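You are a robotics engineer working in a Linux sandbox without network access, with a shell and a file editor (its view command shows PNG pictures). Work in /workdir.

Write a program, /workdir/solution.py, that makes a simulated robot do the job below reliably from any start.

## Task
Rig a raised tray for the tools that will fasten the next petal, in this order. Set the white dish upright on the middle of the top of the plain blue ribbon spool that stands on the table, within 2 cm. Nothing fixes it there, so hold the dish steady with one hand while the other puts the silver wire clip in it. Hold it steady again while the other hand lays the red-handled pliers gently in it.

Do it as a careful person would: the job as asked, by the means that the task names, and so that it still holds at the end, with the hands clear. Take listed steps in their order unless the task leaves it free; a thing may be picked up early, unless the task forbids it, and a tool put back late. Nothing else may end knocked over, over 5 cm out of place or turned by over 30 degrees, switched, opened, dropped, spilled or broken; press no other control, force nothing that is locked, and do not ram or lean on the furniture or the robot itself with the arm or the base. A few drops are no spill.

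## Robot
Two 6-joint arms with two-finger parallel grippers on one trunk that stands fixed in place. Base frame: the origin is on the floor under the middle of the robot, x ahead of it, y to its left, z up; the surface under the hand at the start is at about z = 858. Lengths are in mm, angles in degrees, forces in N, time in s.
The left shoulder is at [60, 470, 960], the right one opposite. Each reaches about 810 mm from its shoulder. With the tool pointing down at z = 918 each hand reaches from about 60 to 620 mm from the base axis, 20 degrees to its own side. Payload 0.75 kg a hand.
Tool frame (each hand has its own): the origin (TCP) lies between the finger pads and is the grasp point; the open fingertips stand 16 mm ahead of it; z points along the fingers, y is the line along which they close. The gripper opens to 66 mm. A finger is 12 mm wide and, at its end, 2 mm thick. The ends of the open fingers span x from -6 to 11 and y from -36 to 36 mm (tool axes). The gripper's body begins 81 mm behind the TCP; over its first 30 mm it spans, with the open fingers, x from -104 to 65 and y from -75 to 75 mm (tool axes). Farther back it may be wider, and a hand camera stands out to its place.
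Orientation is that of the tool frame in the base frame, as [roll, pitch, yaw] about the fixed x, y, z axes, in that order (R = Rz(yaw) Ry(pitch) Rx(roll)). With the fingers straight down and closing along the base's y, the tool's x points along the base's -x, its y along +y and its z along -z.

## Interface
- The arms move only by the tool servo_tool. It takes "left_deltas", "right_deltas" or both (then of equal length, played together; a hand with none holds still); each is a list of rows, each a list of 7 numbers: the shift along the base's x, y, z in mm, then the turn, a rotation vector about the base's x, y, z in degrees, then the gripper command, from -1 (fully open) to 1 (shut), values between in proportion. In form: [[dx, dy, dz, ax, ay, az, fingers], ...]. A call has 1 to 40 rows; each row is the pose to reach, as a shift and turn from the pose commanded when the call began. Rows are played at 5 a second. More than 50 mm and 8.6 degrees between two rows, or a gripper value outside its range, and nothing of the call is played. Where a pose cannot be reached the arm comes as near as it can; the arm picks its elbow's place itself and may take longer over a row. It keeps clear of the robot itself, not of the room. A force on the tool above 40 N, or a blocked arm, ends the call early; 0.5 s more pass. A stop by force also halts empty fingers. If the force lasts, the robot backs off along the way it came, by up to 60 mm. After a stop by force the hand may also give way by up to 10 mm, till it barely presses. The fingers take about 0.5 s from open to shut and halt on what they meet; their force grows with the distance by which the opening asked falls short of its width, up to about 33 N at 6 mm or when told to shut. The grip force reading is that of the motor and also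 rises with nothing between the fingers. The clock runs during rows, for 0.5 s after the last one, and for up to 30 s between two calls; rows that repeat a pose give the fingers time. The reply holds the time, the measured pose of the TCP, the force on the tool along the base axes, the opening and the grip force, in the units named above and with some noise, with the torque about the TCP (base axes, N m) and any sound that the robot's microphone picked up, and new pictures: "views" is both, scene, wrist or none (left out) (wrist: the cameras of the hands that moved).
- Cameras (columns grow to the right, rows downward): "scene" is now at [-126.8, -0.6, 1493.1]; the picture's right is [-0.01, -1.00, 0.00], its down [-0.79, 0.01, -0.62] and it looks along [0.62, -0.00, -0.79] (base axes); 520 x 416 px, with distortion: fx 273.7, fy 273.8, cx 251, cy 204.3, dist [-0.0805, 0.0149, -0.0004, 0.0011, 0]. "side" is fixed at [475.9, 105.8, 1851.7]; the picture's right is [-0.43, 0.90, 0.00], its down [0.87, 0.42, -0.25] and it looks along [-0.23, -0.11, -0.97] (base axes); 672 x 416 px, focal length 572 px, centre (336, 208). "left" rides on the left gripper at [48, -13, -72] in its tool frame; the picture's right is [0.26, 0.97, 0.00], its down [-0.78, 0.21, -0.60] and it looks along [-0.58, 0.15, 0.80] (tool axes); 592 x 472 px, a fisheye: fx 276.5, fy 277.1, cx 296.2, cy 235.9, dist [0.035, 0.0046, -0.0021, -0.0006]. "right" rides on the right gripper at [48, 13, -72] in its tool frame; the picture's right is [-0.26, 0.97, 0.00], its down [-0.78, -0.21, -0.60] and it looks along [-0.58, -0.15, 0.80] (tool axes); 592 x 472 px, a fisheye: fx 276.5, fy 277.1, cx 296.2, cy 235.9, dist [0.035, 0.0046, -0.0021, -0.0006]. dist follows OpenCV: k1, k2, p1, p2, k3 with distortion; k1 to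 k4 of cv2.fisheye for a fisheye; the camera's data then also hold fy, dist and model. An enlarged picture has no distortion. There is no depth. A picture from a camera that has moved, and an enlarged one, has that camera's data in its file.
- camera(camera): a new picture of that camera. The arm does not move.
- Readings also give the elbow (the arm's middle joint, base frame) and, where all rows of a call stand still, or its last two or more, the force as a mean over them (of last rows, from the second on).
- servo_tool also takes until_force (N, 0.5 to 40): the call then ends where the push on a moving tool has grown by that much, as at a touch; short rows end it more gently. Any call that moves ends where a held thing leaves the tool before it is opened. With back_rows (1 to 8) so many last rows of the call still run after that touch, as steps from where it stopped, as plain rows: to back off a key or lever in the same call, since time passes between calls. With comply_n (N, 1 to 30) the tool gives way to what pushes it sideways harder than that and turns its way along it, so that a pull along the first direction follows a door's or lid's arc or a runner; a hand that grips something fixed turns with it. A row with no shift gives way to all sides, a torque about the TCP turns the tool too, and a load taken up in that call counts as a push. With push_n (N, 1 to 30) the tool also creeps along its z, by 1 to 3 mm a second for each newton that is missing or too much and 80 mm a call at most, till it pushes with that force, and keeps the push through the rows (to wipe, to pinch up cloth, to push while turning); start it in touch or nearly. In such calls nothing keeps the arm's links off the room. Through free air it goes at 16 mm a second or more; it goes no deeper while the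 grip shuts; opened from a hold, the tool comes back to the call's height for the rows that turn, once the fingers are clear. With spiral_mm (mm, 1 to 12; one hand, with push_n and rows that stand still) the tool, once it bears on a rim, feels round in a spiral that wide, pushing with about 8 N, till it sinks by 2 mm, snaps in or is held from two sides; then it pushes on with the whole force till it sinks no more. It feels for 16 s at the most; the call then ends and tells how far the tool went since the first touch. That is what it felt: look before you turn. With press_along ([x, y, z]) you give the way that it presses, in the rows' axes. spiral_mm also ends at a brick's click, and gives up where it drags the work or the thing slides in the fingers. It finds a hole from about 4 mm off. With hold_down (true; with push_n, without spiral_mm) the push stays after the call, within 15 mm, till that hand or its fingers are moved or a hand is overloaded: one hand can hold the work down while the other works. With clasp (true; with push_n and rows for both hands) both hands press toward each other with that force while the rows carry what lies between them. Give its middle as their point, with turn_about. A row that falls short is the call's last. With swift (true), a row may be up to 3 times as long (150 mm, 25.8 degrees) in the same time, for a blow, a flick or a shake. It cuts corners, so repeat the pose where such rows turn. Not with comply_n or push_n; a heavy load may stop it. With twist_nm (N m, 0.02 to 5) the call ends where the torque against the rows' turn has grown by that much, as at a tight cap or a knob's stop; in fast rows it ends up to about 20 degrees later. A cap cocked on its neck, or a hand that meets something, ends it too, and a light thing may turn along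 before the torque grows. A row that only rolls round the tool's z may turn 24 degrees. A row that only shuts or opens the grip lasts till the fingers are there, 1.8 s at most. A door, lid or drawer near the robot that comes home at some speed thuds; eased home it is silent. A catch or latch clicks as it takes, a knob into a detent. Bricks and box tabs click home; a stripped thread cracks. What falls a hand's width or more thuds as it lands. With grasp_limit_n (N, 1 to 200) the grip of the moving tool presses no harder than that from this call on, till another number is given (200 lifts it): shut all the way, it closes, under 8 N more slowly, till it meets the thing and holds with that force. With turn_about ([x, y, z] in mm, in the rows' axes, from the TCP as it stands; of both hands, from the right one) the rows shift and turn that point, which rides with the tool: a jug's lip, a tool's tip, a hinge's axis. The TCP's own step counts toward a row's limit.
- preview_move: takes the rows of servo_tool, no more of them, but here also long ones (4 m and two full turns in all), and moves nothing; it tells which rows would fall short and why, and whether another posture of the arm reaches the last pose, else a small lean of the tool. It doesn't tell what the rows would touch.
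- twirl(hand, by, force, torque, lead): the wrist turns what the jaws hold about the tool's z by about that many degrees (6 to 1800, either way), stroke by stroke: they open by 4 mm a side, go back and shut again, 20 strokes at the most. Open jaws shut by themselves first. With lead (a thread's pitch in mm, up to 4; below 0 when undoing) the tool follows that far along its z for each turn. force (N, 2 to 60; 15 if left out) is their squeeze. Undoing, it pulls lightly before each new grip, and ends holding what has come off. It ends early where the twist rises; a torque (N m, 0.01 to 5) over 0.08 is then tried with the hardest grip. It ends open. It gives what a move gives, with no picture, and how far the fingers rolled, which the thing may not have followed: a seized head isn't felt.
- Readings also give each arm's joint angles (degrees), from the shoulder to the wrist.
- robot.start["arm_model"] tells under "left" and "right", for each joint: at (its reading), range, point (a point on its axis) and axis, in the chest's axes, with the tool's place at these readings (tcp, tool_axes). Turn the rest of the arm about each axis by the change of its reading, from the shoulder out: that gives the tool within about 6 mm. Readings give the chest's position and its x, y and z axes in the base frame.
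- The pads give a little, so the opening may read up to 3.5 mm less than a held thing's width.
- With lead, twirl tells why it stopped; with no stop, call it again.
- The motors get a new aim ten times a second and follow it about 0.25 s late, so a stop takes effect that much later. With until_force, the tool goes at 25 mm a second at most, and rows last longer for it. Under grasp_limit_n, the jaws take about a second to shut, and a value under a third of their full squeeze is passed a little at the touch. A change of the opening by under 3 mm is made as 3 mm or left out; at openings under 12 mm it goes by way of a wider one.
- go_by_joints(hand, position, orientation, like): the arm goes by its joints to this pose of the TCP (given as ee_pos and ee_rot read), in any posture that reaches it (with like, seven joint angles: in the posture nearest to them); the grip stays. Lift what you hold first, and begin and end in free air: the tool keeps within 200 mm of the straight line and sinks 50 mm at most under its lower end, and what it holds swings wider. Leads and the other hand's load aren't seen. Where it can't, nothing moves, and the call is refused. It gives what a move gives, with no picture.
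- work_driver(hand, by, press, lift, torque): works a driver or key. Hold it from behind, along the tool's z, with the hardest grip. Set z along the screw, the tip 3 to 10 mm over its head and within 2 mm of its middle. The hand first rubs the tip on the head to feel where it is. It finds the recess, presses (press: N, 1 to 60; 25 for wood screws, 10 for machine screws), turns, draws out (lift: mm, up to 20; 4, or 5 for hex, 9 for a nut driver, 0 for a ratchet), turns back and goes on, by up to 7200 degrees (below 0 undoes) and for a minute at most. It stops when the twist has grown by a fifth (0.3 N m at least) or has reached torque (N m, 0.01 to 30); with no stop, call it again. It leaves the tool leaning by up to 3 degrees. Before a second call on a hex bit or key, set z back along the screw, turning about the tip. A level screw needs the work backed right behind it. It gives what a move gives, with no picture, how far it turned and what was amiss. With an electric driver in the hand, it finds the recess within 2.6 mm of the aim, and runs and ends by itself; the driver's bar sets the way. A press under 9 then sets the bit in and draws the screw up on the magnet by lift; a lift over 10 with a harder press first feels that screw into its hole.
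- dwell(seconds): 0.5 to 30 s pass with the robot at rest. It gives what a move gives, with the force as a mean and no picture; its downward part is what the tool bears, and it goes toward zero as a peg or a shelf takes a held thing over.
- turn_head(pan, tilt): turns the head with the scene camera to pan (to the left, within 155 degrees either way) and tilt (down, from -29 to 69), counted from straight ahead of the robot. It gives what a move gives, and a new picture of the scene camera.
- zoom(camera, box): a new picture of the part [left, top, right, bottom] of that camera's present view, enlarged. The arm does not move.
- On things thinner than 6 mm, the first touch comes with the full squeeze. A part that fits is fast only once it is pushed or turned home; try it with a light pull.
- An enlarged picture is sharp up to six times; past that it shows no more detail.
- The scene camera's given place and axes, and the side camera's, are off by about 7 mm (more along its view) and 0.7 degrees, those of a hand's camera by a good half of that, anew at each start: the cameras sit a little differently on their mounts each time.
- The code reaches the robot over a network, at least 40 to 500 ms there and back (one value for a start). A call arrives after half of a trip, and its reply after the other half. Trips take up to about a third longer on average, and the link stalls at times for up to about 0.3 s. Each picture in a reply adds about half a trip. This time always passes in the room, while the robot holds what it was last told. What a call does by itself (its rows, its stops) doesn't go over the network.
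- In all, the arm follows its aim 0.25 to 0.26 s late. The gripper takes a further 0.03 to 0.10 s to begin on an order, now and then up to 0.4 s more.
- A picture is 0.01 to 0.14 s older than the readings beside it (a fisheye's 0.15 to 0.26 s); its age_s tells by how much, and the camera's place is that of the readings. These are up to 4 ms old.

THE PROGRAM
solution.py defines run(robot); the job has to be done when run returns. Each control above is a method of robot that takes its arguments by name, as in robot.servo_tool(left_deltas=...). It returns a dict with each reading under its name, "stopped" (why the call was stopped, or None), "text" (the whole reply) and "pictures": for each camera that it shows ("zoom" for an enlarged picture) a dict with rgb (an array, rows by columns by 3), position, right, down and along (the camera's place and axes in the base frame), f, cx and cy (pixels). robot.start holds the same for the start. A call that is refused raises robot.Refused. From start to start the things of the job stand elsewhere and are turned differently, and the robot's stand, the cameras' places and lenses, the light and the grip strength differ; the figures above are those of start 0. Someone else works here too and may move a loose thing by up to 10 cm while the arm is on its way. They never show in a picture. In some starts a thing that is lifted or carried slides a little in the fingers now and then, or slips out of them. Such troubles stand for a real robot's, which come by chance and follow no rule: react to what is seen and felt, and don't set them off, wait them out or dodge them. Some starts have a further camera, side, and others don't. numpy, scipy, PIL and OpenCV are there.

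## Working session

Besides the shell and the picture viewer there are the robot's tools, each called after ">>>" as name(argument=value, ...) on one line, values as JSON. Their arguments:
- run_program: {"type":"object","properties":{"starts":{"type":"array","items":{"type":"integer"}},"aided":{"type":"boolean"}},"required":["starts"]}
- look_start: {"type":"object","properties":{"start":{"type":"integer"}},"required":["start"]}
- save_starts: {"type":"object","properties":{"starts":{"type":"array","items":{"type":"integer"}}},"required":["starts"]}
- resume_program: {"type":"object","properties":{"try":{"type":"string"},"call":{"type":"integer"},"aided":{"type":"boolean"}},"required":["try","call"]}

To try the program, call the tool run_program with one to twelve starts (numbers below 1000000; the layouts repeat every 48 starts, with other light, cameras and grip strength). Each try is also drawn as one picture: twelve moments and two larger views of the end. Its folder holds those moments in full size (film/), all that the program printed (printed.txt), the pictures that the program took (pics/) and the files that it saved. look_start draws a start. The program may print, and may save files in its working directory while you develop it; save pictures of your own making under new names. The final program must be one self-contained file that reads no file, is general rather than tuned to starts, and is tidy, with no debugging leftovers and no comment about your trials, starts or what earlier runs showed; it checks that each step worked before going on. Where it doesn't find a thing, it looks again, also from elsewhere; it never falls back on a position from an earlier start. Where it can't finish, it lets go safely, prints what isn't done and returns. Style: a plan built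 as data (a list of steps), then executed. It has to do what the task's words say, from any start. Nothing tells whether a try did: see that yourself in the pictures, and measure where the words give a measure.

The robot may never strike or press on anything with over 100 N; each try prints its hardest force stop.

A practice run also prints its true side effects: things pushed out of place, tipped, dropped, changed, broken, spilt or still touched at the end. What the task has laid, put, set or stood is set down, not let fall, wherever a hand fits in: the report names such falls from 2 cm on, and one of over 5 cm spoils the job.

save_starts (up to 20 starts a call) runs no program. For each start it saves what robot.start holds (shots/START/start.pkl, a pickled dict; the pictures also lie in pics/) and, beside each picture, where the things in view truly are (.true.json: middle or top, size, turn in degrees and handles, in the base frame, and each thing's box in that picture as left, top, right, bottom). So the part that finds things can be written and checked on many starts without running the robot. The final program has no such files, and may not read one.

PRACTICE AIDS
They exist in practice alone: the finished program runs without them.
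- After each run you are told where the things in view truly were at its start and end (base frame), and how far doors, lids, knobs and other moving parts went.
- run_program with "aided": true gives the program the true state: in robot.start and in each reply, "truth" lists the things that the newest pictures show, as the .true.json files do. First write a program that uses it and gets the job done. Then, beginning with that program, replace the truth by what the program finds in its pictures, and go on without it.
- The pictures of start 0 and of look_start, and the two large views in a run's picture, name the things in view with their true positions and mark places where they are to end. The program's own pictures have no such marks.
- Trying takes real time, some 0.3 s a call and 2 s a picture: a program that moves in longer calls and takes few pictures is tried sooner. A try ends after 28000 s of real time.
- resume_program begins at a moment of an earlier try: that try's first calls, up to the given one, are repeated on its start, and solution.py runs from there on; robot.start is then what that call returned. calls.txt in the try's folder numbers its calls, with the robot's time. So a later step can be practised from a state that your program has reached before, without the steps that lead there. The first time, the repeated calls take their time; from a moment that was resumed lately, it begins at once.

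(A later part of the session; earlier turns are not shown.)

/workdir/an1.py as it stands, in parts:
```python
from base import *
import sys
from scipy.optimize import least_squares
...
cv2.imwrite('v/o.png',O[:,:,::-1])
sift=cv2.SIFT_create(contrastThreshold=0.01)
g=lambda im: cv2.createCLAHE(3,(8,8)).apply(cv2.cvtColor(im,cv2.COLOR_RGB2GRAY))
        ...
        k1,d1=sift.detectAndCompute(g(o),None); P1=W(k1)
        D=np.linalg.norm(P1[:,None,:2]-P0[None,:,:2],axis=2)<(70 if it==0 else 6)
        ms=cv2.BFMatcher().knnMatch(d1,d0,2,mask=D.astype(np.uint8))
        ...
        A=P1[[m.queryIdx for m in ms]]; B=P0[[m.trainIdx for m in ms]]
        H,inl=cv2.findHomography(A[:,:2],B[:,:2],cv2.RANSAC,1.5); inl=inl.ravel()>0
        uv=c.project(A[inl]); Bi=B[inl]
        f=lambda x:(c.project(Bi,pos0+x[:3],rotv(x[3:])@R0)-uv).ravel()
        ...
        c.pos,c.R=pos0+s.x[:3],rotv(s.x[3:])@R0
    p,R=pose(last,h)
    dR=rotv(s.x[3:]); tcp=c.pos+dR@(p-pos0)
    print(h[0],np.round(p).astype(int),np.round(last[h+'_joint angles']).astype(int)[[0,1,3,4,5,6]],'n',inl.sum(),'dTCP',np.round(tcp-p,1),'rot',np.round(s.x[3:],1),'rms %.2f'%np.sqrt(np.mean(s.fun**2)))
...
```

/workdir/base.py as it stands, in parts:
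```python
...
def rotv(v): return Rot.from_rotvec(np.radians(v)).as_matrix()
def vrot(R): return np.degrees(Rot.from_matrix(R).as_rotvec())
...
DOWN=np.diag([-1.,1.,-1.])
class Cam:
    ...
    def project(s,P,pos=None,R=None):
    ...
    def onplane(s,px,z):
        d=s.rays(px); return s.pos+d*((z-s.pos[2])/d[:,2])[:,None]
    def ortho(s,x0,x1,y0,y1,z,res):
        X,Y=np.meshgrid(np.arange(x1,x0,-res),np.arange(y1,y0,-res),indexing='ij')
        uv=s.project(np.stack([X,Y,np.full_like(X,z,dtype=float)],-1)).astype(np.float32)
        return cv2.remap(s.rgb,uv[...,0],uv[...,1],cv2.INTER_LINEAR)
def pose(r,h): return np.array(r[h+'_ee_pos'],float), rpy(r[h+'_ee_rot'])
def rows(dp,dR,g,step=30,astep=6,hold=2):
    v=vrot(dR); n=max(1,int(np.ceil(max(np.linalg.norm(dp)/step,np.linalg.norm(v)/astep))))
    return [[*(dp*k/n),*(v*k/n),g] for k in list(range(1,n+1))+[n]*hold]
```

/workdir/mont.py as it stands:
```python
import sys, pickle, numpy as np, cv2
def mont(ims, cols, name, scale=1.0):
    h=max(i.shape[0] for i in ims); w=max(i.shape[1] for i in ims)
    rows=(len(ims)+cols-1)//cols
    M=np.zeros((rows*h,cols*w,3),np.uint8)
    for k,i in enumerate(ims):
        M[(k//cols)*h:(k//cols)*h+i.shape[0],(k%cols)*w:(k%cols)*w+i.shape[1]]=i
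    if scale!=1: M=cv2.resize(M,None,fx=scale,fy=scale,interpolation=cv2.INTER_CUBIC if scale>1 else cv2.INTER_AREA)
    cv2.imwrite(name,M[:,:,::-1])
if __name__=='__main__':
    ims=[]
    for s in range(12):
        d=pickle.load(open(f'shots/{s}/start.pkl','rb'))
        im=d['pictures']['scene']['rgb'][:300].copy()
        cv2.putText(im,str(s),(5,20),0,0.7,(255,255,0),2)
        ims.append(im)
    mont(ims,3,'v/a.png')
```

View /workdir/v/o.png

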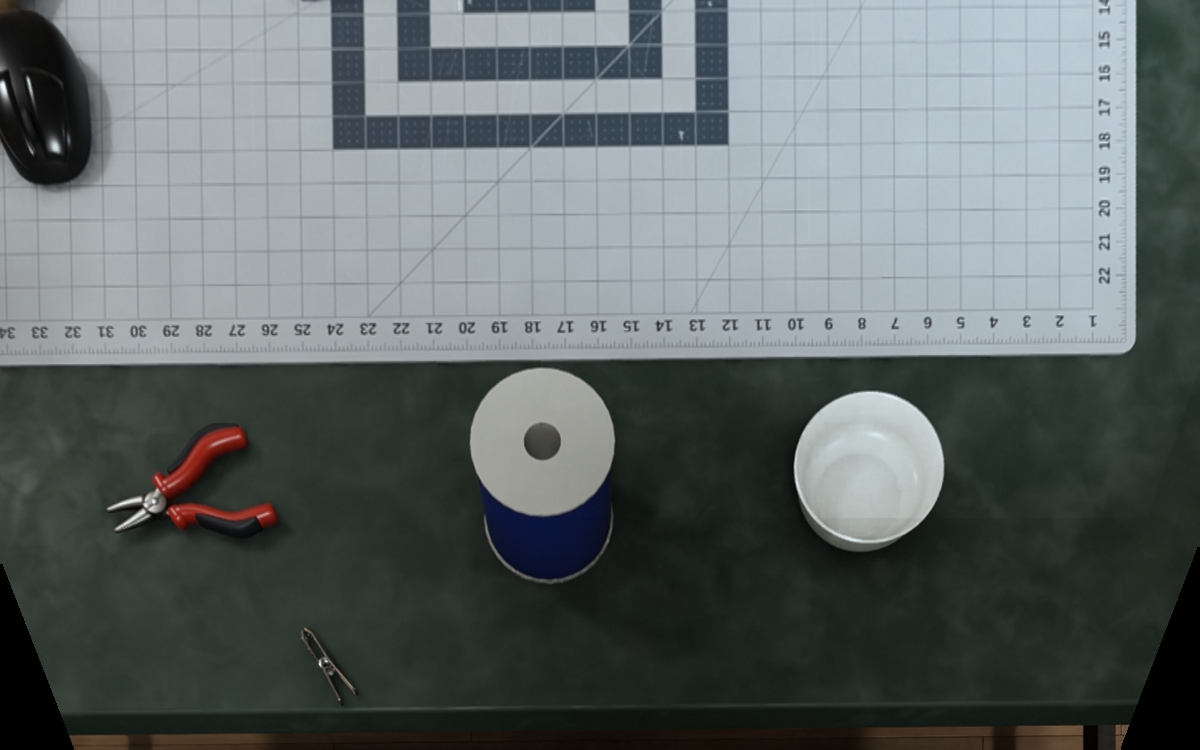

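```bash
cd /workdir; sed -i 's/SIFT_create(contrastThreshold=0.01)/SIFT_create(4000,contrastThreshold=0.02)/; s/D=np.linalg.norm(P1\[:,None,:2\]-P0\[None,:,:2\],axis=2)/D=cdist(P1,P0)/; s/^import sys/import sys\nfrom scipy.spatial.distance import cdist/' an1.py; time python3 an1.py 0
```

```text
l [ 397  202 1047] [38 14 75  0 91 38] n 66 dTCP [17.9 15.5  7.3] rot [ 1.2  0.7 -0.7] rms 0.46
l [401 200 995] [38 15 82  0 82 38] n 83 dTCP [15.9  8.9  4.9] rot [ 2.7 -0.   0.1] rms 0.57
l [ 400  201 1043] [38 15 73  0 92 39] n 108 dTCP [14.6 11.9  5.3] rot [ 2.  -0.3 -0.3] rms 0.61
l [ 399   61 1045] [ 50  50  13   0 118  50] n 98 dTCP [16.3 10.6  3.3] rot [ 1.9 -0.3 -0.2] rms 0.47
l [ 402  195 1044] [39 16 71  0 93 38] n 123 dTCP [16.3  9.6  7.7] rot [ 2.3  0.3 -0.1] rms 0.39
l [ 301  302 1059] [ 35 -13 104   0  88  34] n 7 dTCP [ -4.2 -22.1  -6.8] rot [-3.3 -0.4  3.3] rms 0.76
l [ 477  299 1022] [22 17 74  0 88 22] n 269 dTCP [15.8 13.5  7.1] rot [ 1.8  0.2 -0.2] rms 0.44
l [ 404  200 1034] [38 17 73  0 92 38] n 86 dTCP [18.3 12.5  6.2] rot [ 1.8  0.6 -0.5] rms 0.68
l [ 448  151 1065] [ 40  32  42  -2 105  85] n 423 dTCP [18.4  5.1  7.4] rot [2.  0.1 0.2] rms 0.39
l [ 449  150 1052] [ 40  33  42  -1 105 129] n 302 dTCP [22.7  6.4  9.1] rot [ 1.   0.4 -0.1] rms 0.44
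l [ 450  150 1049] [ 39  34  42   1 105  40] n 240 dTCP [18.   9.3  7.7] rot [ 2.1  0.1 -0.1] rms 0.38
l [ 452  149 1040] [ 39  34  43   1 104  -6] n 414 dTCP [18.9 12.2  6.4] rot [ 2.2 -0.5  0.1] rms 0.45
l [ 451  149 1044] [ 39  34  42   1 105 -51] n 439 dTCP [21.9 13.7  7. ] rot [ 1.9 -0.8  0. ] rms 0.41
l [ 449  153 1067] [ 40  34  38  -3 108  39] n 263 dTCP [15.6  8.9  7.5] rot [ 2.2 -0.3  0.1] rms 0.35
l [ 450  148 1033] [32 21 69 21 79 30] n 267 dTCP [17.4 10.2  4.8] rot [ 2.  -0.1 -0.6] rms 0.44
l [ 448   56 1034] [39 28 60 24 72 35] n 230 dTCP [18.6  8.   2.9] rot [ 2.1 -0.4 -0.7] rms 0.38
l [ 453  142 1037] [ 46  19  72 -18  73  49] n 402 dTCP [17.4  9.3  3.5] rot [ 2.5 -0.2  0.5] rms 0.44
l [ 448  151 1060] [ 37  46  19   8 122  41] n 202 dTCP [12.  12.7  4.6] rot [ 3.   1.1 -0.3] rms 0.42
l [ 453  150 1036] [ 39  35  42   1 105  39] n 249 dTCP [17.6  9.3  6.9] rot [ 2.1 -0.1 -0.1] rms 0.40
r [ 399 -202 1046] [38 14 74  0 92 38] n 22 dTCP [ 5.  -3.9  5.5] rot [ 1.8 -3.1  2.6] rms 1.05
r [ 402 -199  996] [38 16 82  0 82 38] n 91 dTCP [22.9 -3.6  5.9] rot [2.8 1.9 1.3] rms 0.45
r [ 399 -200 1037] [38 16 74  0 92 38] n 89 dTCP [21.2 -4.1  9.4] rot [2.9 2.1 1.9] rms 0.46
r [ 402  -63 1052] [ 50  48  16   0 116  50] n 115 dTCP [22.4 -3.3  8.2] rot [2.  1.9 3.6] rms 0.32
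r [ 401 -196 1041] [39 16 72  0 93 39] n 104 dTCP [21.7 -3.5  7.9] rot [2.7 1.9 2.1] rms 0.40
r [ 300 -301 1059] [ 35 -13 104   0  88  35] n 5 dTCP [-35.5 244.9 -49.4] rot [-66.1 -16.6 -11.1] rms 0.42
r [ 475 -303 1023] [22 17 74  1 88 22] n 275 dTCP [26.  -6.2  9.3] rot [3.6 1.2 2. ] rms 0.49
r [ 406 -199 1036] [38 17 71  0 93 38] n 106 dTCP [21.7 -5.9  7.7] rot [3.2 1.9 2.3] rms 0.37
r [ 446 -150 1062] [ 39  32  43   2 104  -5] n 423 dTCP [20.8 -5.5 10.7] rot [2.9 2.2 3.1] rms 0.43
r [ 451 -149 1051] [ 39  33  42   1 104 -51] n 415 dTCP [20.2 -6.8 12.2] rot [2.3 3.1 2.9] rms 0.48
r [ 449 -151 1048] [ 40  34  42  -1 105  39] n 174 dTCP [22.  -4.9  8.8] rot [2.9 1.5 3. ] rms 0.34
r [ 452 -148 1046] [ 40  34  43  -1 104  85] n 461 dTCP [25.8 -5.1  8.2] rot [2.3 1.4 2.8] rms 0.49
r [ 450 -149 1047] [ 40  34  42  -1 105 130] n 262 dTCP [26.4 -9.4  9.6] rot [2.1 1.6 3. ] rms 0.41
r [ 448 -151 1058] [ 39  34  40   2 107  40] n 215 dTCP [23.1 -4.9 10.7] rot [2.9 1.6 3.1] rms 0.41
r [ 453 -148 1036] [31 21 69 22 78 29] n 303 dTCP [25.3 -5.1 14.7] rot [3.5 0.5 2.2] rms 0.45
r [ 448  -54 1031] [39 29 59 24 72 36] n 342 dTCP [24.8 -3.6 14.8] rot [3.  0.6 2.2] rms 0.44
r [ 453 -146 1039] [ 46  18  73 -18  73  48] n 354 dTCP [23.5 -6.5  3.9] rot [1.6 2.3 1.7] rms 0.43
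r [ 447 -151 1060] [ 37  47  16   8 124  42] n 204 dTCP [24.3 -6.9 12.5] rot [2.9 1.5 3.7] rms 0.49
r [ 452 -150 1035] [ 39  34  44   0 104  39] n 238 dTCP [24.1 -4.5  9.5] rot [3.  2.  2.9] rms 0.44
real	0m25.898s
user	0m30.446s
sys	0m3.017s
```

```bash
cd /workdir; python3 an1.py 2 > /dev/null 2>&1 & python3 an1.py 5 >/dev/null 2>&1; wait; cat > an2.py <<'E'
from base import *
from scipy.optimize import least_squares
def fk(m,q):
    R=np.eye(3); t=np.zeros(3)
    for i in range(7):
        a=np.array(m['axis'][i]); p=np.array(m['point'][i])
        Ri=rotv(a*(q[i]-m['at'][i])); t=t+R@(p-Ri@p); R=R@Ri
    return R@np.array(m['tcp'])+t+[0,0,960], R@np.array(m['tool_axes']).T
for s in (0,2,5):
    out,M=pickle.load(open(f'cal{s}.pkl','rb'))
    for h in ('left','right'):
        D=[o for o in out if o[0]==h and o[6]>60]
        dp=np.array([o[4]-o[2] for o in D]); dr=np.array([vrot(o[5]@o[3].T) for o in D])
        print(s,h,len(D),'fkerr %.1f'%np.mean([np.linalg.norm(fk(M[h],o[1])[0]-o[2]) for o in D]),'mean',dp.mean(0).round(1),dr.mean(0).round(1),'sd',dp.std(0).round(1),dr.std(0).round(2))
        def f(x):
            r=[]
            for o in D:
                p0,R0=fk(M[h],o[1]); p,R=fk(M[h],np.array(o[1])+np.insert(x[:6],2,0))
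                p=p-p0+o[2]; R=R@R0.T@o[3]
                G=rotv(x[9:12]); p=G@(p-[400,0,900])+[400,0,900]+x[6:9]; R=G@R
                p=p+R@x[12:15]
                r+=list(p-o[4])+list(vrot(R@o[5].T)*4)
            return np.r_[r,x[:6]*0.3,x[6:9]*0.05,x[9:12]*0.5,x[12:]*0.2]
        S=least_squares(f,np.zeros(15)); r=S.fun[:-15].reshape(-1,6)
        print('   joints',S.x[:6].round(1),'base',S.x[6:12].round(1),'cam',S.x[12:].round(1),'res',(r.std(0)/[1,1,1,4,4,4]).round(2))
E
python3 an2.py
```

```text
0 left 18 fkerr 0.5 mean [17.4 10.4  6.1] [ 2.   0.  -0.1] sd [2.4 2.6 1.7] [0.45 0.46 0.32]
   joints [-1.   0.9 -0.5 -0.9  1.3 -0.4] base [15.3  1.2 11.1  0.3 -0.8 -0.9] cam [4.7 0.3 1.5] res [1.52 1.97 1.35 0.45 0.44 0.22]
0 right 17 fkerr 0.4 mean [23.3 -5.3  9.6] [2.7 1.7 2.6] sd [1.9 1.5 2.7] [0.52 0.6  0.65]
   joints [-1.8  0.8  0.6  3.7  0.2 -2.5] base [21.9 -4.3 22.2  0.8 -1.6  1.3] cam [-0.4  3.   2.2] res [0.67 1.46 1.11 0.26 0.38 0.15]Traceback (most recent call last):
  File "/workdir/an2.py", line 10, in <module>
    out,M=pickle.load(open(f'cal{s}.pkl','rb'))
                      ~~~~^^^^^^^^^^^^^^^^^^^^
FileNotFoundError: [Errno 2] No such file or directory: 'cal2.pkl'
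```

```bash
cd /workdir; python3 - <<'E'
s=open('an1.py').read()
s=s.replace("        H,inl=cv2.findHomography(A[:,:2],B[:,:2],cv2.RANSAC,1.5); inl=inl.ravel()>0\n","        if len(A)<12: inl=np.zeros(1); break\n        H,inl=cv2.findHomography(A[:,:2],B[:,:2],cv2.RANSAC,1.5); inl=inl.ravel()>0\n        if inl.sum()<8: break\n").replace("    p,R=pose(last,h)\n","    if inl.sum()<8: continue\n    p,R=pose(last,h)\n")
open('an1.py','w').write(s)
E
python3 an1.py 2 2>&1 | tail -2; python3 an1.py 5 2>&1 | tail -2; python3 an2.py
```

```text
r [ 450 -147 1060] [ 37  46  18   9 122  42] n 57 dTCP [ -3.2 -11.8   2.1] rot [-1.3  2.1  1.8] rms 0.57
r [ 447 -155 1034] [ 39  35  43   0 106  39] n 17 dTCP [45.8 90.1 57.7] rot [-13.2  18.   -3. ] rms 1.41
r [ 448 -150 1065] [ 37  47  14   8 125  42] n 229 dTCP [ 8.8  4.8 11.8] rot [ 2.3 -0.4 -1.6] rms 0.37
r [ 450 -152 1027] [ 39  35  44   0 104  39] n 131 dTCP [10.7  0.3 11.5] rot [ 2.5  0.4 -2.7] rms 0.37
0 left 18 fkerr 0.5 mean [17.4 10.4  6.1] [ 2.   0.  -0.1] sd [2.4 2.6 1.7] [0.45 0.46 0.32]
   joints [-1.   0.9 -0.5 -0.9  1.3 -0.4] base [15.3  1.2 11.1  0.3 -0.8 -0.9] cam [4.7 0.3 1.5] res [1.52 1.97 1.35 0.45 0.44 0.22]
0 right 17 fkerr 0.4 mean [23.3 -5.3  9.6] [2.7 1.7 2.6] sd [1.9 1.5 2.7] [0.52 0.6  0.65]
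   joints [-1.8  0.8  0.6  3.7  0.2 -2.5] base [21.9 -4.3 22.2  0.8 -1.6  1.3] cam [-0.4  3.   2.2] res [0.67 1.46 1.11 0.26 0.38 0.15]
2 left 11 fkerr 0.5 mean [ 0.2 -6.8 -2.9] [-1.4  0.1 -2.8] sd [1.  1.5 0.9] [0.51 0.64 0.41]
   joints [-0.4 -0.5 -0.1  1.4 -0.1 -3.4] base [ 1.  -7.8 -9.6  0.   0.1  0.4] cam [-1.1  2.  -2.2] res [0.55 0.62 0.79 0.1  0.24 0.12]
2 right 3 fkerr 0.5 mean [  0.6 -11.2   0.7] [-2.   1.5  1. ] sd [0.7 1.3 2. ] [0.38 0.38 0.64]
   joints [-0.8  0.8 -0.   0.3  2.1 -1.3] base [ 5.8 -5.6  2.8 -0.1 -0.7  0.5] cam [ 3.6  3.3 -5.9] res [0.41 0.56 0.32 0.05 0.07 0.07]
5 left 11 fkerr 0.5 mean [15.8 -2.3  7.3] [-3.4 -0.4  5. ] sd [3.9 3.1 2.9] [1.01 0.94 0.67]
   joints [-0.4 -1.6  4.1  1.8 -5.5  5.4] base [ 5.6  7.  24.1 -0.1  0.5 -0.7] cam [-4.3 -2.7  9.5] res [2.49 2.33 1.64 0.57 0.64 0.32]
5 right 18 fkerr 0.5 mean [ 7.5  0.  11.5] [ 2.7 -0.4 -2.7] sd [2.8 3.7 2.1] [0.29 0.46 0.55]
   joints [-0.9  1.3  1.3  1.9 -3.6  2.3] base [ 3.6 -5.6 28.2  0.6 -0.9  0.4] cam [ 5.5  1.8 -1.2] res [1.38 2.02 1.31 0.22 0.31 0.31]
```

```bash
cd /workdir; cat base.py > solution.py; cat >> solution.py <<'E'
def run(robot):
    log=[]
    S={'r':robot.start}
    def rec(tag,r):
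        log.append((tag,r)); 
        if 'left_ee_pos' in r: S['r']=r
        return r
    rec('start',robot.start)
    def go(h,p,R,g=-1,n=1):
      for i in range(n):
        p0,R0=pose(S['r'],h)
        rw=rows(np.array(p)-p0,R@R0.T,g)
        kw={h+'_deltas':[[float(v) for v in x] for x in rw]}
        r=rec(('go',h,np.array(p),R),robot.servo_tool(**kw))
        p1,R1=pose(r,h)
      if np.linalg.norm(p1-p)>20 or r['stopped']: print(h,np.round(p),'err',np.round(p1-p,1),r['stopped'])
    Z=lambda a: rotv([0,0,a])
    go('left',[250,430,1100],DOWN); go('right',[250,-430,1100],DOWN)
    rec('head',robot.turn_head(pan=0,tilt=45))
    c=Cam(log[-1][1]['pictures']['scene'])
    P=np.array([480,0,1080.])
    v=P-c.pos; v[1]=0; v/=np.linalg.norm(v)
    z=np.array([0,-1.,0]); x=-v
    R=np.c_[x,np.cross(z,x),z]
    go('left',[420,150,1100],rotv([-45,0,0])@DOWN)
    for a,g in ((0,-1),(0,0),(0,1),(90,0),(0,0),(-90,0),(-170,0),(-90,0),(0,0)):
        go('left',P,R@Z(a),g,2)
        u=c.project(P+[0,80,0])
        rec(('grip',a,g),robot.zoom(camera='scene',box=[int(u[0]-75),int(u[1]-60),int(u[0]+75),int(u[1]+60)]))
        if a==0: rec(('fing',g),robot.camera(camera='left'))
    go('left',[250,430,1100],DOWN)
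    # low views of the dish
    for p,l in (([377,-300,960],45),([377,-310,915],45),([377,-215,960],0)):
        Rr=rotv([l,0,0])@Z(-90)@DOWN
        go('right',p,Rr,-1,2)
        r=rec(('dish',),robot.camera(camera='right'))
        u=Cam(r['pictures']['right']).project([377,-199,875])
        b=np.clip([u[0]-110,u[1]-110,u[0]+110,u[1]+110],0,[591,471,591,471])
        rec(('dishz',),robot.zoom(camera='right',box=[int(q) for q in b]))
    pickle.dump(log,open('log.pkl','wb'))
E
```

```text
(no output)
```

>>> run_program(starts=[0], aided=true)

```text
start 0: the program ran to its end; ended at 89 s after 49 calls; force stops 0; side effects: none; picture: runs/006_start0/film.png
truly, at the start (base frame, mm): sprinkle dish middle [377.0, -199.0, 875.0], turned -129.0 degrees; spare plain ribbon spool middle [367.0, 39.0, 892.0], turned -179.0 degrees; wire clip middle [250.0, 215.0, 863.0], turned 33.0 degrees; needle nose pliers middle [367.0, 313.0, 864.0], turned 98.0 degrees; wire clip jaw middle [258.0, 210.0, 863.0], turned to -0.0 degrees (shut 0.0, open 30.0); pliers handle middle [408.0, 309.0, 864.0], turned to -0.0 degrees (shut 0.0, open 17.0); left mouse button middle [647.0, 405.0, 884.0], slid to -0.0 (shut 0.0, open 1.0); right mouse button middle [644.0, 433.0, 884.0], slid to -0.0 (shut 0.0, open 1.0)
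truly, at the end (base frame, mm): sprinkle dish middle [377.0, -199.0, 875.0], turned -129.0 degrees; spare plain ribbon spool middle [367.0, 39.0, 892.0], turned -179.0 degrees; wire clip middle [250.0, 215.0, 863.0], turned 33.0 degrees; needle nose pliers middle [367.0, 313.0, 864.0], turned 98.0 degrees; pliers handle middle [408.0, 309.0, 864.0], turned to -0.0 degrees (shut 0.0, open 17.0); wire clip jaw middle [258.0, 210.0, 863.0], turned to -0.0 degrees (shut 0.0, open 30.0); red hat mesh square middle [630.0, -544.0, 885.0], its own corners [[497.0, -505.0, 921.0], [501.0, -586.0, 936.0], [763.0, -578.0, 939.0], [759.0, -491.0, 922.0]], 54% lying open
truly, parts that move: wire clip jaw turns from 0 (shut) to 30 (open) degrees: -0 at the start, -0 to -0 on the way, -0 at the end; pliers handle turns from 0 (shut) to 17 (open) degrees: -0 at the start, -0 to -0 on the way, -0 at the end; left mouse button slides from 0 (shut) to 1 (open) mm: -0 at the start, -0 to -0 on the way, -0 at the end; right mouse button slides from 0 (shut) to 1 (open) mm: -0 at the start, -0 to -0 on the way, -0 at the end
```

```bash
cd /workdir; cat > an3.py <<'E'
from base import *
from mont import mont
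log=pickle.load(open('runs/006_start0/log.pkl','rb'))
ims=[];im2=[]
for t,r in log:
    if t[0]=='go': last=r
    if t[0]=='grip' and (t[1],t[2]) in ((0,-1),(0,1),(90,0),(-170,0)):
        c=Cam(r['pictures']['zoom']); p,R=pose(last,'left'); p=p+[17,10,6]; R=rotv([2,0,0])@R
        ax=R[:,1] if abs(t[1])!=90 else R[:,0]
        A,B=np.meshgrid(np.arange(-120,120,0.4),np.arange(-230,40,0.4),indexing='ij')
        uv=c.project(p+A[...,None]*ax+B[...,None]*R[:,2]).astype(np.float32)
        im=cv2.remap(c.rgb,uv[...,0],uv[...,1],cv2.INTER_LINEAR); im=(255*(im/255)**0.6).astype(np.uint8)
        for a in range(-120,120,20):
            cv2.line(im,(0,int((a+120)/.4)),(674,int((a+120)/.4)),(255,255,0) if a==0 else (0,200,255),1); cv2.putText(im,str(a),(0,int((a+120)/.4)),0,0.45,(255,0,0))
        for b in range(-220,40,20):
            cv2.line(im,(int((b+230)/.4),0),(int((b+230)/.4),599),(255,255,0) if b==0 else (0,200,255),1); cv2.putText(im,str(b),(int((b+230)/.4),12),0,0.45,(255,0,0))
        cv2.putText(im,str(t),(400,590),0,0.7,(255,0,0),2)
        ims.append(im)
    if t[0]=='fing' and len(im2)<3: im2.append(r['pictures']['left']['rgb'])
    if t[0]=='dishz': im2.append(r['pictures']['zoom']['rgb'])
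mont(ims,2,'v/a.png'); mont(im2,3,'v/b.png',0.8)
E
python3 an3.py
```

```text
(no output)
```

View /workdir/v/a.png

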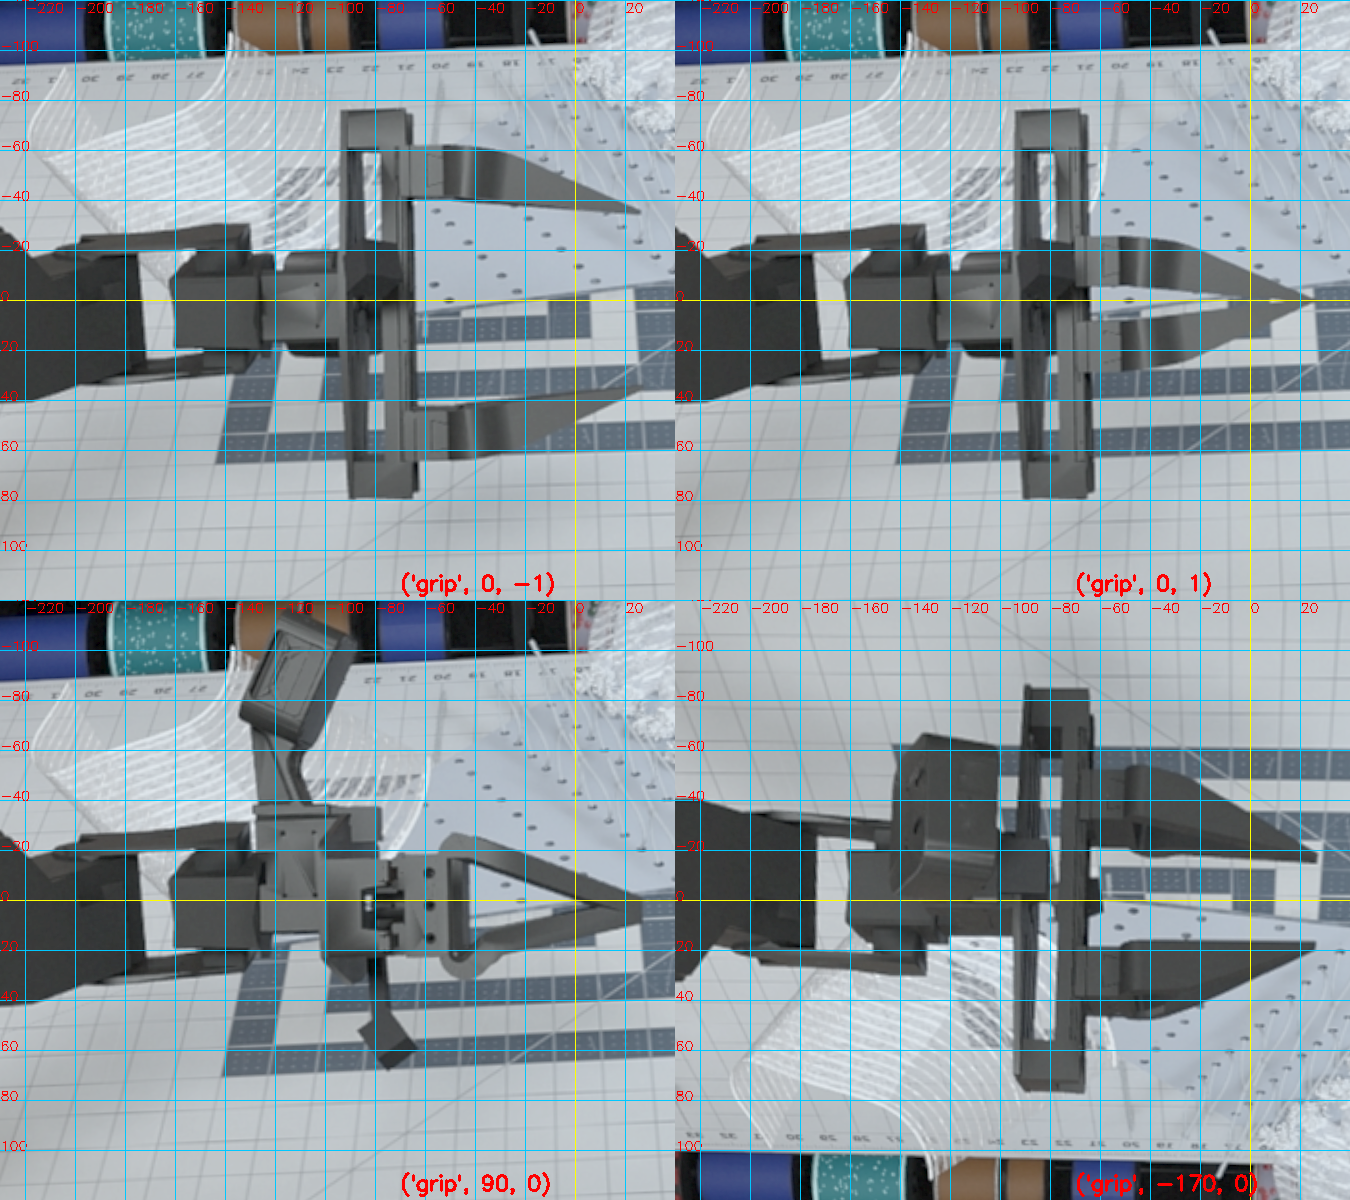

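View /workdir/v/b.png

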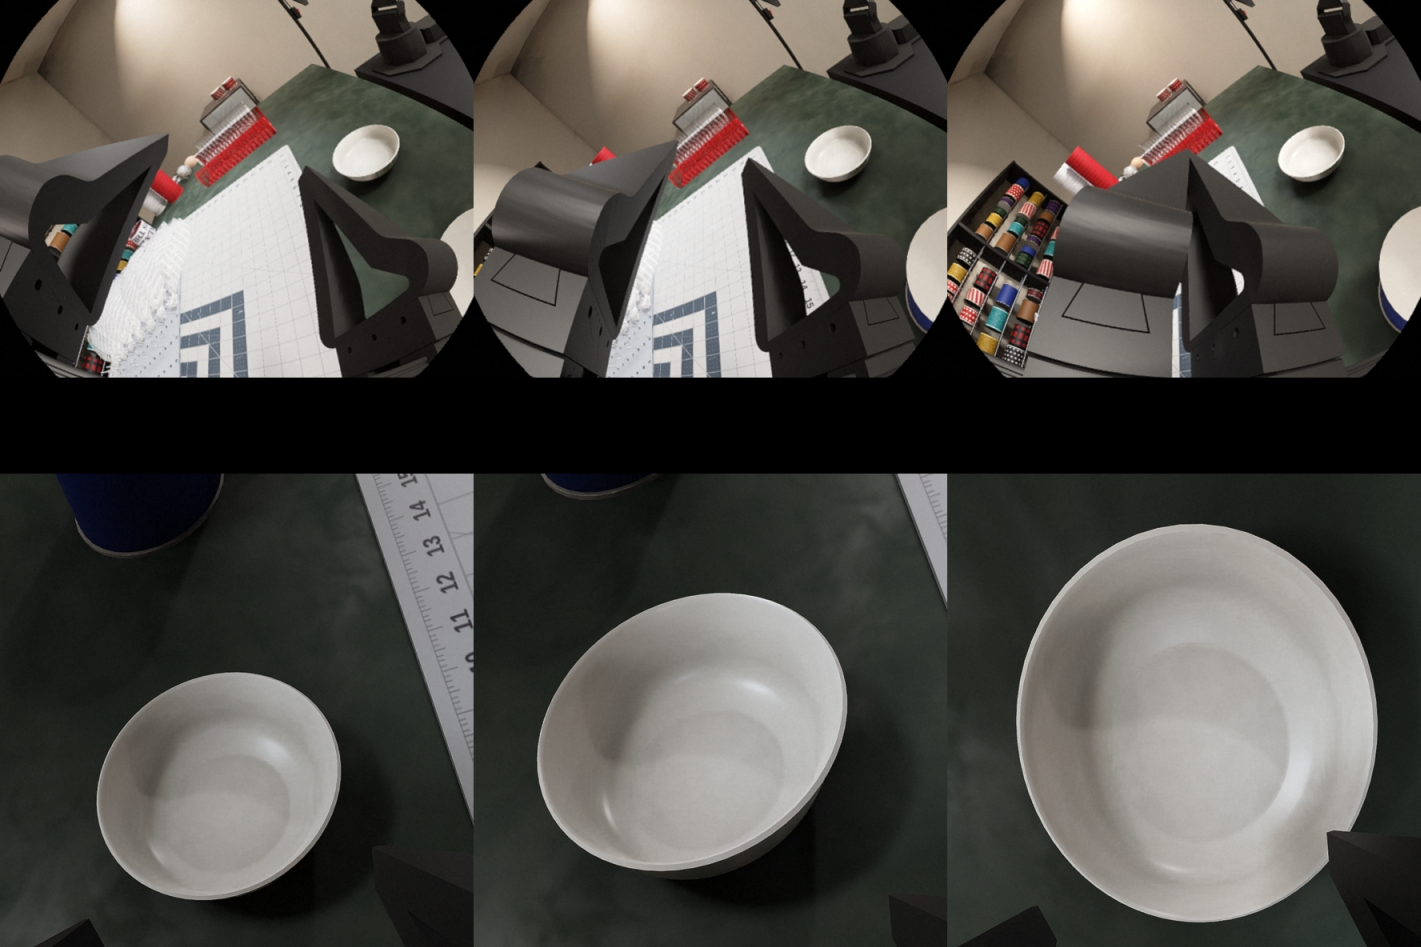

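```bash
cd /workdir; cat > an4.py <<'E'
from base import *
np.set_printoptions(linewidth=200,suppress=True)
J6=[0,1,3,4,5,6]
def fkj(m,q):
    R=np.eye(3); t=np.zeros(3); A=[];P=[]
    for i in J6:
        a=np.array(m['axis'][i]); p=np.array(m['point'][i])
        A.append(R@a); P.append(R@p+t)
        Ri=rotv(a*(q[i]-m['at'][i])); t=t+R@(p-Ri@p); R=R@Ri
    tcp=R@np.array(m['tcp'])+t
    J=np.array([np.r_[np.cross(a,tcp-p),a] for a,p in zip(A,P)]).T
    return tcp+[0,0,960], R@np.array(m['tool_axes']).T, J
for s in (0,2,5):
    log=pickle.load(open(f'runs/005_start{s}/log.pkl','rb')); M=log[0][1]['arm_model']
    for h in ('left','right'):
        prev=log[0][1]; cp,cR=pose(prev,h); cR=DOWN
        X=[];Y=[];seg=[];k=0
        for t,r in log:
            if t[0]!='go': continue
            if t[1]==h:
                p0,R0=pose(prev,h); cp=cp+t[2]-p0; cR=t[3]@R0.T@cR
                p,R=pose(r,h); _,_,J=fkj(M[h],r[h+'_joint angles'])
                lag=np.degrees(np.linalg.solve(J,np.r_[cp-p,np.radians(vrot(cR@R.T))]))
                tau=-J.T@np.r_[np.array(r[h+'_ft_force'])/1000,r[h+'_ft_torque']]
                if np.linalg.norm(p-t[2])<40 and np.linalg.norm(vrot(R@t[3].T))<6: X.append(lag);Y.append(tau)
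                if s==0 and h=='left': print(np.round(cp-p,1),np.round(lag,2),np.round(tau,2))
            prev=r
        Y=np.array(Y); print(s,h,'tau max',Y.max(0).round(2),'min',Y.min(0).round(2))
E
python3 an4.py
```

```text
[-0.1  0.8 -2.4] [-0.15 -0.65  0.89 -0.07 -1.04 -0.27] [-0.3  -0.02  3.61 -0.21  1.67 -0.07]
[ 3.3 -1.8  1.1] [ 0.13  0.59 -1.04 -0.47  0.19  0.42] [ 0.26 -1.68 -5.47 -0.   -3.07 -0.  ]
[ 2.1 -1.3 -3.9] [ 0.11  0.75 -0.35 -0.32 -0.15  0.45] [ 0.05  2.41  1.97 -0.1  -0.12  0.02]
[ 2.3 -2.1  3. ] [ 0.07  0.36 -1.09 -0.1   0.3  -0.03] [ 0.03 -1.46 -4.9   0.11 -2.8   0.01]
[  3.2 -63.1   8.4] [   4.07  255.03 -512.42   -0.01  255.92    3.98] [ 0.08  0.7  -0.33 -0.04 -1.28  0.07]
[  0.9 -58.5  14.6] [  5.9    6.4  -12.26   0.01   3.47   5.93] [-0.2   0.44  5.47  0.01  3.88 -0.1 ]
[  0.  -60.1   5.2] [ 9.86  5.25 -6.1  -0.35 -0.98 10.08] [-0.15  0.05  3.95 -0.03  2.01 -0.02]
[  3.  -59.5   3. ] [ 7.05  4.82 -7.73 -0.43  2.22  7.19] [-0.01 -1.67 -5.51 -0.09 -3.23 -0.04]
[ -1.2 -59.7  19.5] [  6.33   5.92 -12.54  -0.15   4.23   6.43] [ 0.29 -3.21 -2.02 -0.02  0.5   0.02]
[  0.4 -60.6   4.9] [  5.26  13.96 -25.17  -0.14  10.88   4.79] [ 0.26 -3.09 -5.84 -0.1  -4.35  0.07]
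[  1.4 -60.7   2.5] [  4.99  13.2  -23.43   0.53   9.51   5.24] [-0.45  3.4   3.24 -0.13  1.18  0.05]
[  1.5 -60.4   3.9] [  5.15  13.58 -24.53   0.21  10.18   5.2 ] [-0.03 -3.38 -6.51  0.07 -4.9  -0.06]
[ -0.2 -59.6  13.7] [  5.25  11.78 -23.32   0.05   9.55   5.12] [-0.58  1.67  3.66 -0.11  2.82 -0.06]
[ -1.2 -58.8  20. ] [  5.21  10.89 -23.01   0.2    9.15   5.33] [-0.15 -2.24 -0.79  0.07  0.72 -0.02]
[ -0.3 -61.5   3.4] [  5.43  15.52 -28.06  -0.34  12.29   4.92] [0.35 1.69 1.22 0.22 0.23 0.02]
[ -0.6 -59.5  20.1] [  6.22   4.88 -11.    -1.12   1.04   6.98] [ 1.56  0.35  5.55 -0.21  4.27 -0.02]
[  1.5 -65.5   6. ] [  5.78   9.73 -16.93  -2.67   3.14   8.21] [-1.26 -2.33 -6.07  0.76 -4.76  0.08]
[ -1.8 -58.   18.7] [  5.35   7.32 -14.19  -1.32   6.31   3.67] [-0.53 -0.39  4.3   0.23  4.02  0.  ]
[  0.7 -59.1   9.2] [   3.13   75.6  -147.79   13.57   77.52   18.69] [-0.8  -1.35 -2.38 -0.06 -2.51 -0.03]
[ -2.4 -59.3  22.8] [  3.41  19.86 -39.18   5.25  23.8    4.93] [ 0.05  1.99  6.72 -0.11  5.99  0.01]
[ -3.5 -59.9   5.1] [16.22  6.8  -5.56  1.25  6.51 16.61] [-0.28 -0.08  3.44 -0.21  2.42 -0.02]
0 left tau max [1.56 3.4  6.72 0.76 5.99 0.08] min [-1.26 -3.38 -6.51 -0.21 -4.9  -0.1 ]
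0 right tau max [1.43 2.55 7.04 0.62 5.93 0.06] min [-0.96 -3.8  -7.3  -0.43 -5.47 -0.07]
2 left tau max [0.98 3.12 6.73 0.68 5.85 0.12] min [-1.51 -3.32 -6.33 -0.54 -4.92 -0.13]
2 right tau max [1.42 1.86 6.36 0.42 5.6  0.07] min [-1.48 -2.82 -6.02 -0.3  -4.79 -0.08]
5 left tau max [1.78 2.42 5.83 0.58 4.6  0.11] min [-1.62 -3.77 -6.7  -0.29 -5.34 -0.07]
5 right tau max [1.21 2.19 5.48 0.57 4.47 0.06] min [-1.3  -2.85 -5.66 -0.36 -4.56 -0.09]
```

```bash
cd /workdir; cat > an5.py <<'E'
from base import *
import json
from mont import mont
def load(run,n):
    p=json.load(open(f'runs/{run}/pics/{n}.json')); p['rgb']=cv2.imread(f'runs/{run}/pics/{n}.png')[:,:,::-1].copy(); return Cam(p)
def contour(c,thr):
    g=cv2.GaussianBlur(c.rgb[...,1],(3,3),0); m=(g>thr).astype(np.uint8)
    cs,_=cv2.findContours(m,cv2.RETR_EXTERNAL,cv2.CHAIN_APPROX_NONE)
    h,w=g.shape
    cs=[k for k in cs if cv2.pointPolygonTest(k,(w/2,h/2),False)>0]
    return cs[0][:,0].astype(float)
# rim shape from near vertical side camera
c=load('004_start0','007_zoom'); P=c.onplane(contour(c,130),891)[:,:2]
e=cv2.fitEllipse(P.astype(np.float32)); print('side rim',e)
d=P-e[0]; a=np.degrees(np.arctan2(d[:,1],d[:,0])); r=np.hypot(*d.T)
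print([round(r[np.abs((a+129-k+180)%360-180)<5].mean(),1) for k in range(0,360,15)])
log=pickle.load(open('runs/006_start0/log.pkl','rb'))
Z=[Cam(r['pictures']['zoom']) for t,r in log if t[0]=='dishz']
c=Z[2]; c.R=rotv([2.8,1.9,2])@c.R; P=c.onplane(contour(c,100),891)[:,:2]
e=cv2.fitEllipse(P.astype(np.float32)); print('hand rim',e)
d=P-e[0]; a=np.degrees(np.arctan2(d[:,1],d[:,0])); r=np.hypot(*d.T)
print([round(r[np.abs((a+129-k+180)%360-180)<5].mean(),1) for k in range(0,360,15)])
ims=[]
def grid(c,ctr,z,half=70,res=0.25):
    o=c.ortho(ctr[0]-half,ctr[0]+half,ctr[1]-half,ctr[1]+half,z,res); o=(255*(o/255)**0.7).astype(np.uint8)
    for k in range(0,2*half+1,10):
        o[min(int(k/res),len(o)-1),::4]=(255,0,0); o[::4,min(int(k/res),len(o)-1)]=(255,0,0)
    return o
ims.append(grid(load('004_start0','004_zoom'),(367+5,39),926))
ims.append(grid(load('004_start0','001_zoom'),(377+10,-199),891))
# dish side-on: plane through the axis facing the camera
for t,r in log:
    if t[0]=='fing': cf=Cam(r['pictures']['left'])
print('view',cf.pos)
u=cf.project([377,-199,875]).astype(int)
ims.append(cv2.resize(cf.rgb[u[1]-70:u[1]+70,u[0]-70:u[0]+70],None,fx=4,fy=4,interpolation=cv2.INTER_CUBIC))
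mont(ims,3,'v/a.png',0.9)
E
python3 an5.py
```

```text
side rim ((369.7122497558594, -195.83482360839844), (109.11901092529297, 109.50739288330078), 108.1594009399414)
[np.float64(54.7), np.float64(54.7), np.float64(54.6), np.float64(54.5), np.float64(54.5), np.float64(54.6), np.float64(54.7), np.float64(54.7), np.float64(54.7), np.float64(54.7), np.float64(54.7), np.float64(54.7), np.float64(54.7), np.float64(54.7), np.float64(54.6), np.float64(54.6), np.float64(54.5), np.float64(54.6), np.float64(54.6), np.float64(54.7), np.float64(54.8), np.float64(54.8), np.float64(54.7), np.float64(54.7)]
hand rim ((375.84857177734375, -190.26361083984375), (105.62651062011719, 106.4063491821289), 131.5663604736328)
[np.float64(53.1), np.float64(53.1), np.float64(53.2), np.float64(53.4), np.float64(53.4), np.float64(53.5), np.float64(49.3), np.float64(53.5), np.float64(53.5), np.float64(53.4), np.float64(53.3), np.float64(53.2), np.float64(53.1), np.float64(53.0), np.float64(52.9), np.float64(52.9), np.float64(52.9), np.float64(52.9), np.float64(52.9), np.float64(52.9), np.float64(53.0), np.float64(53.0), np.float64(53.0), np.float64(53.0)]
view [ 449.4   72.7 1116.1]
```

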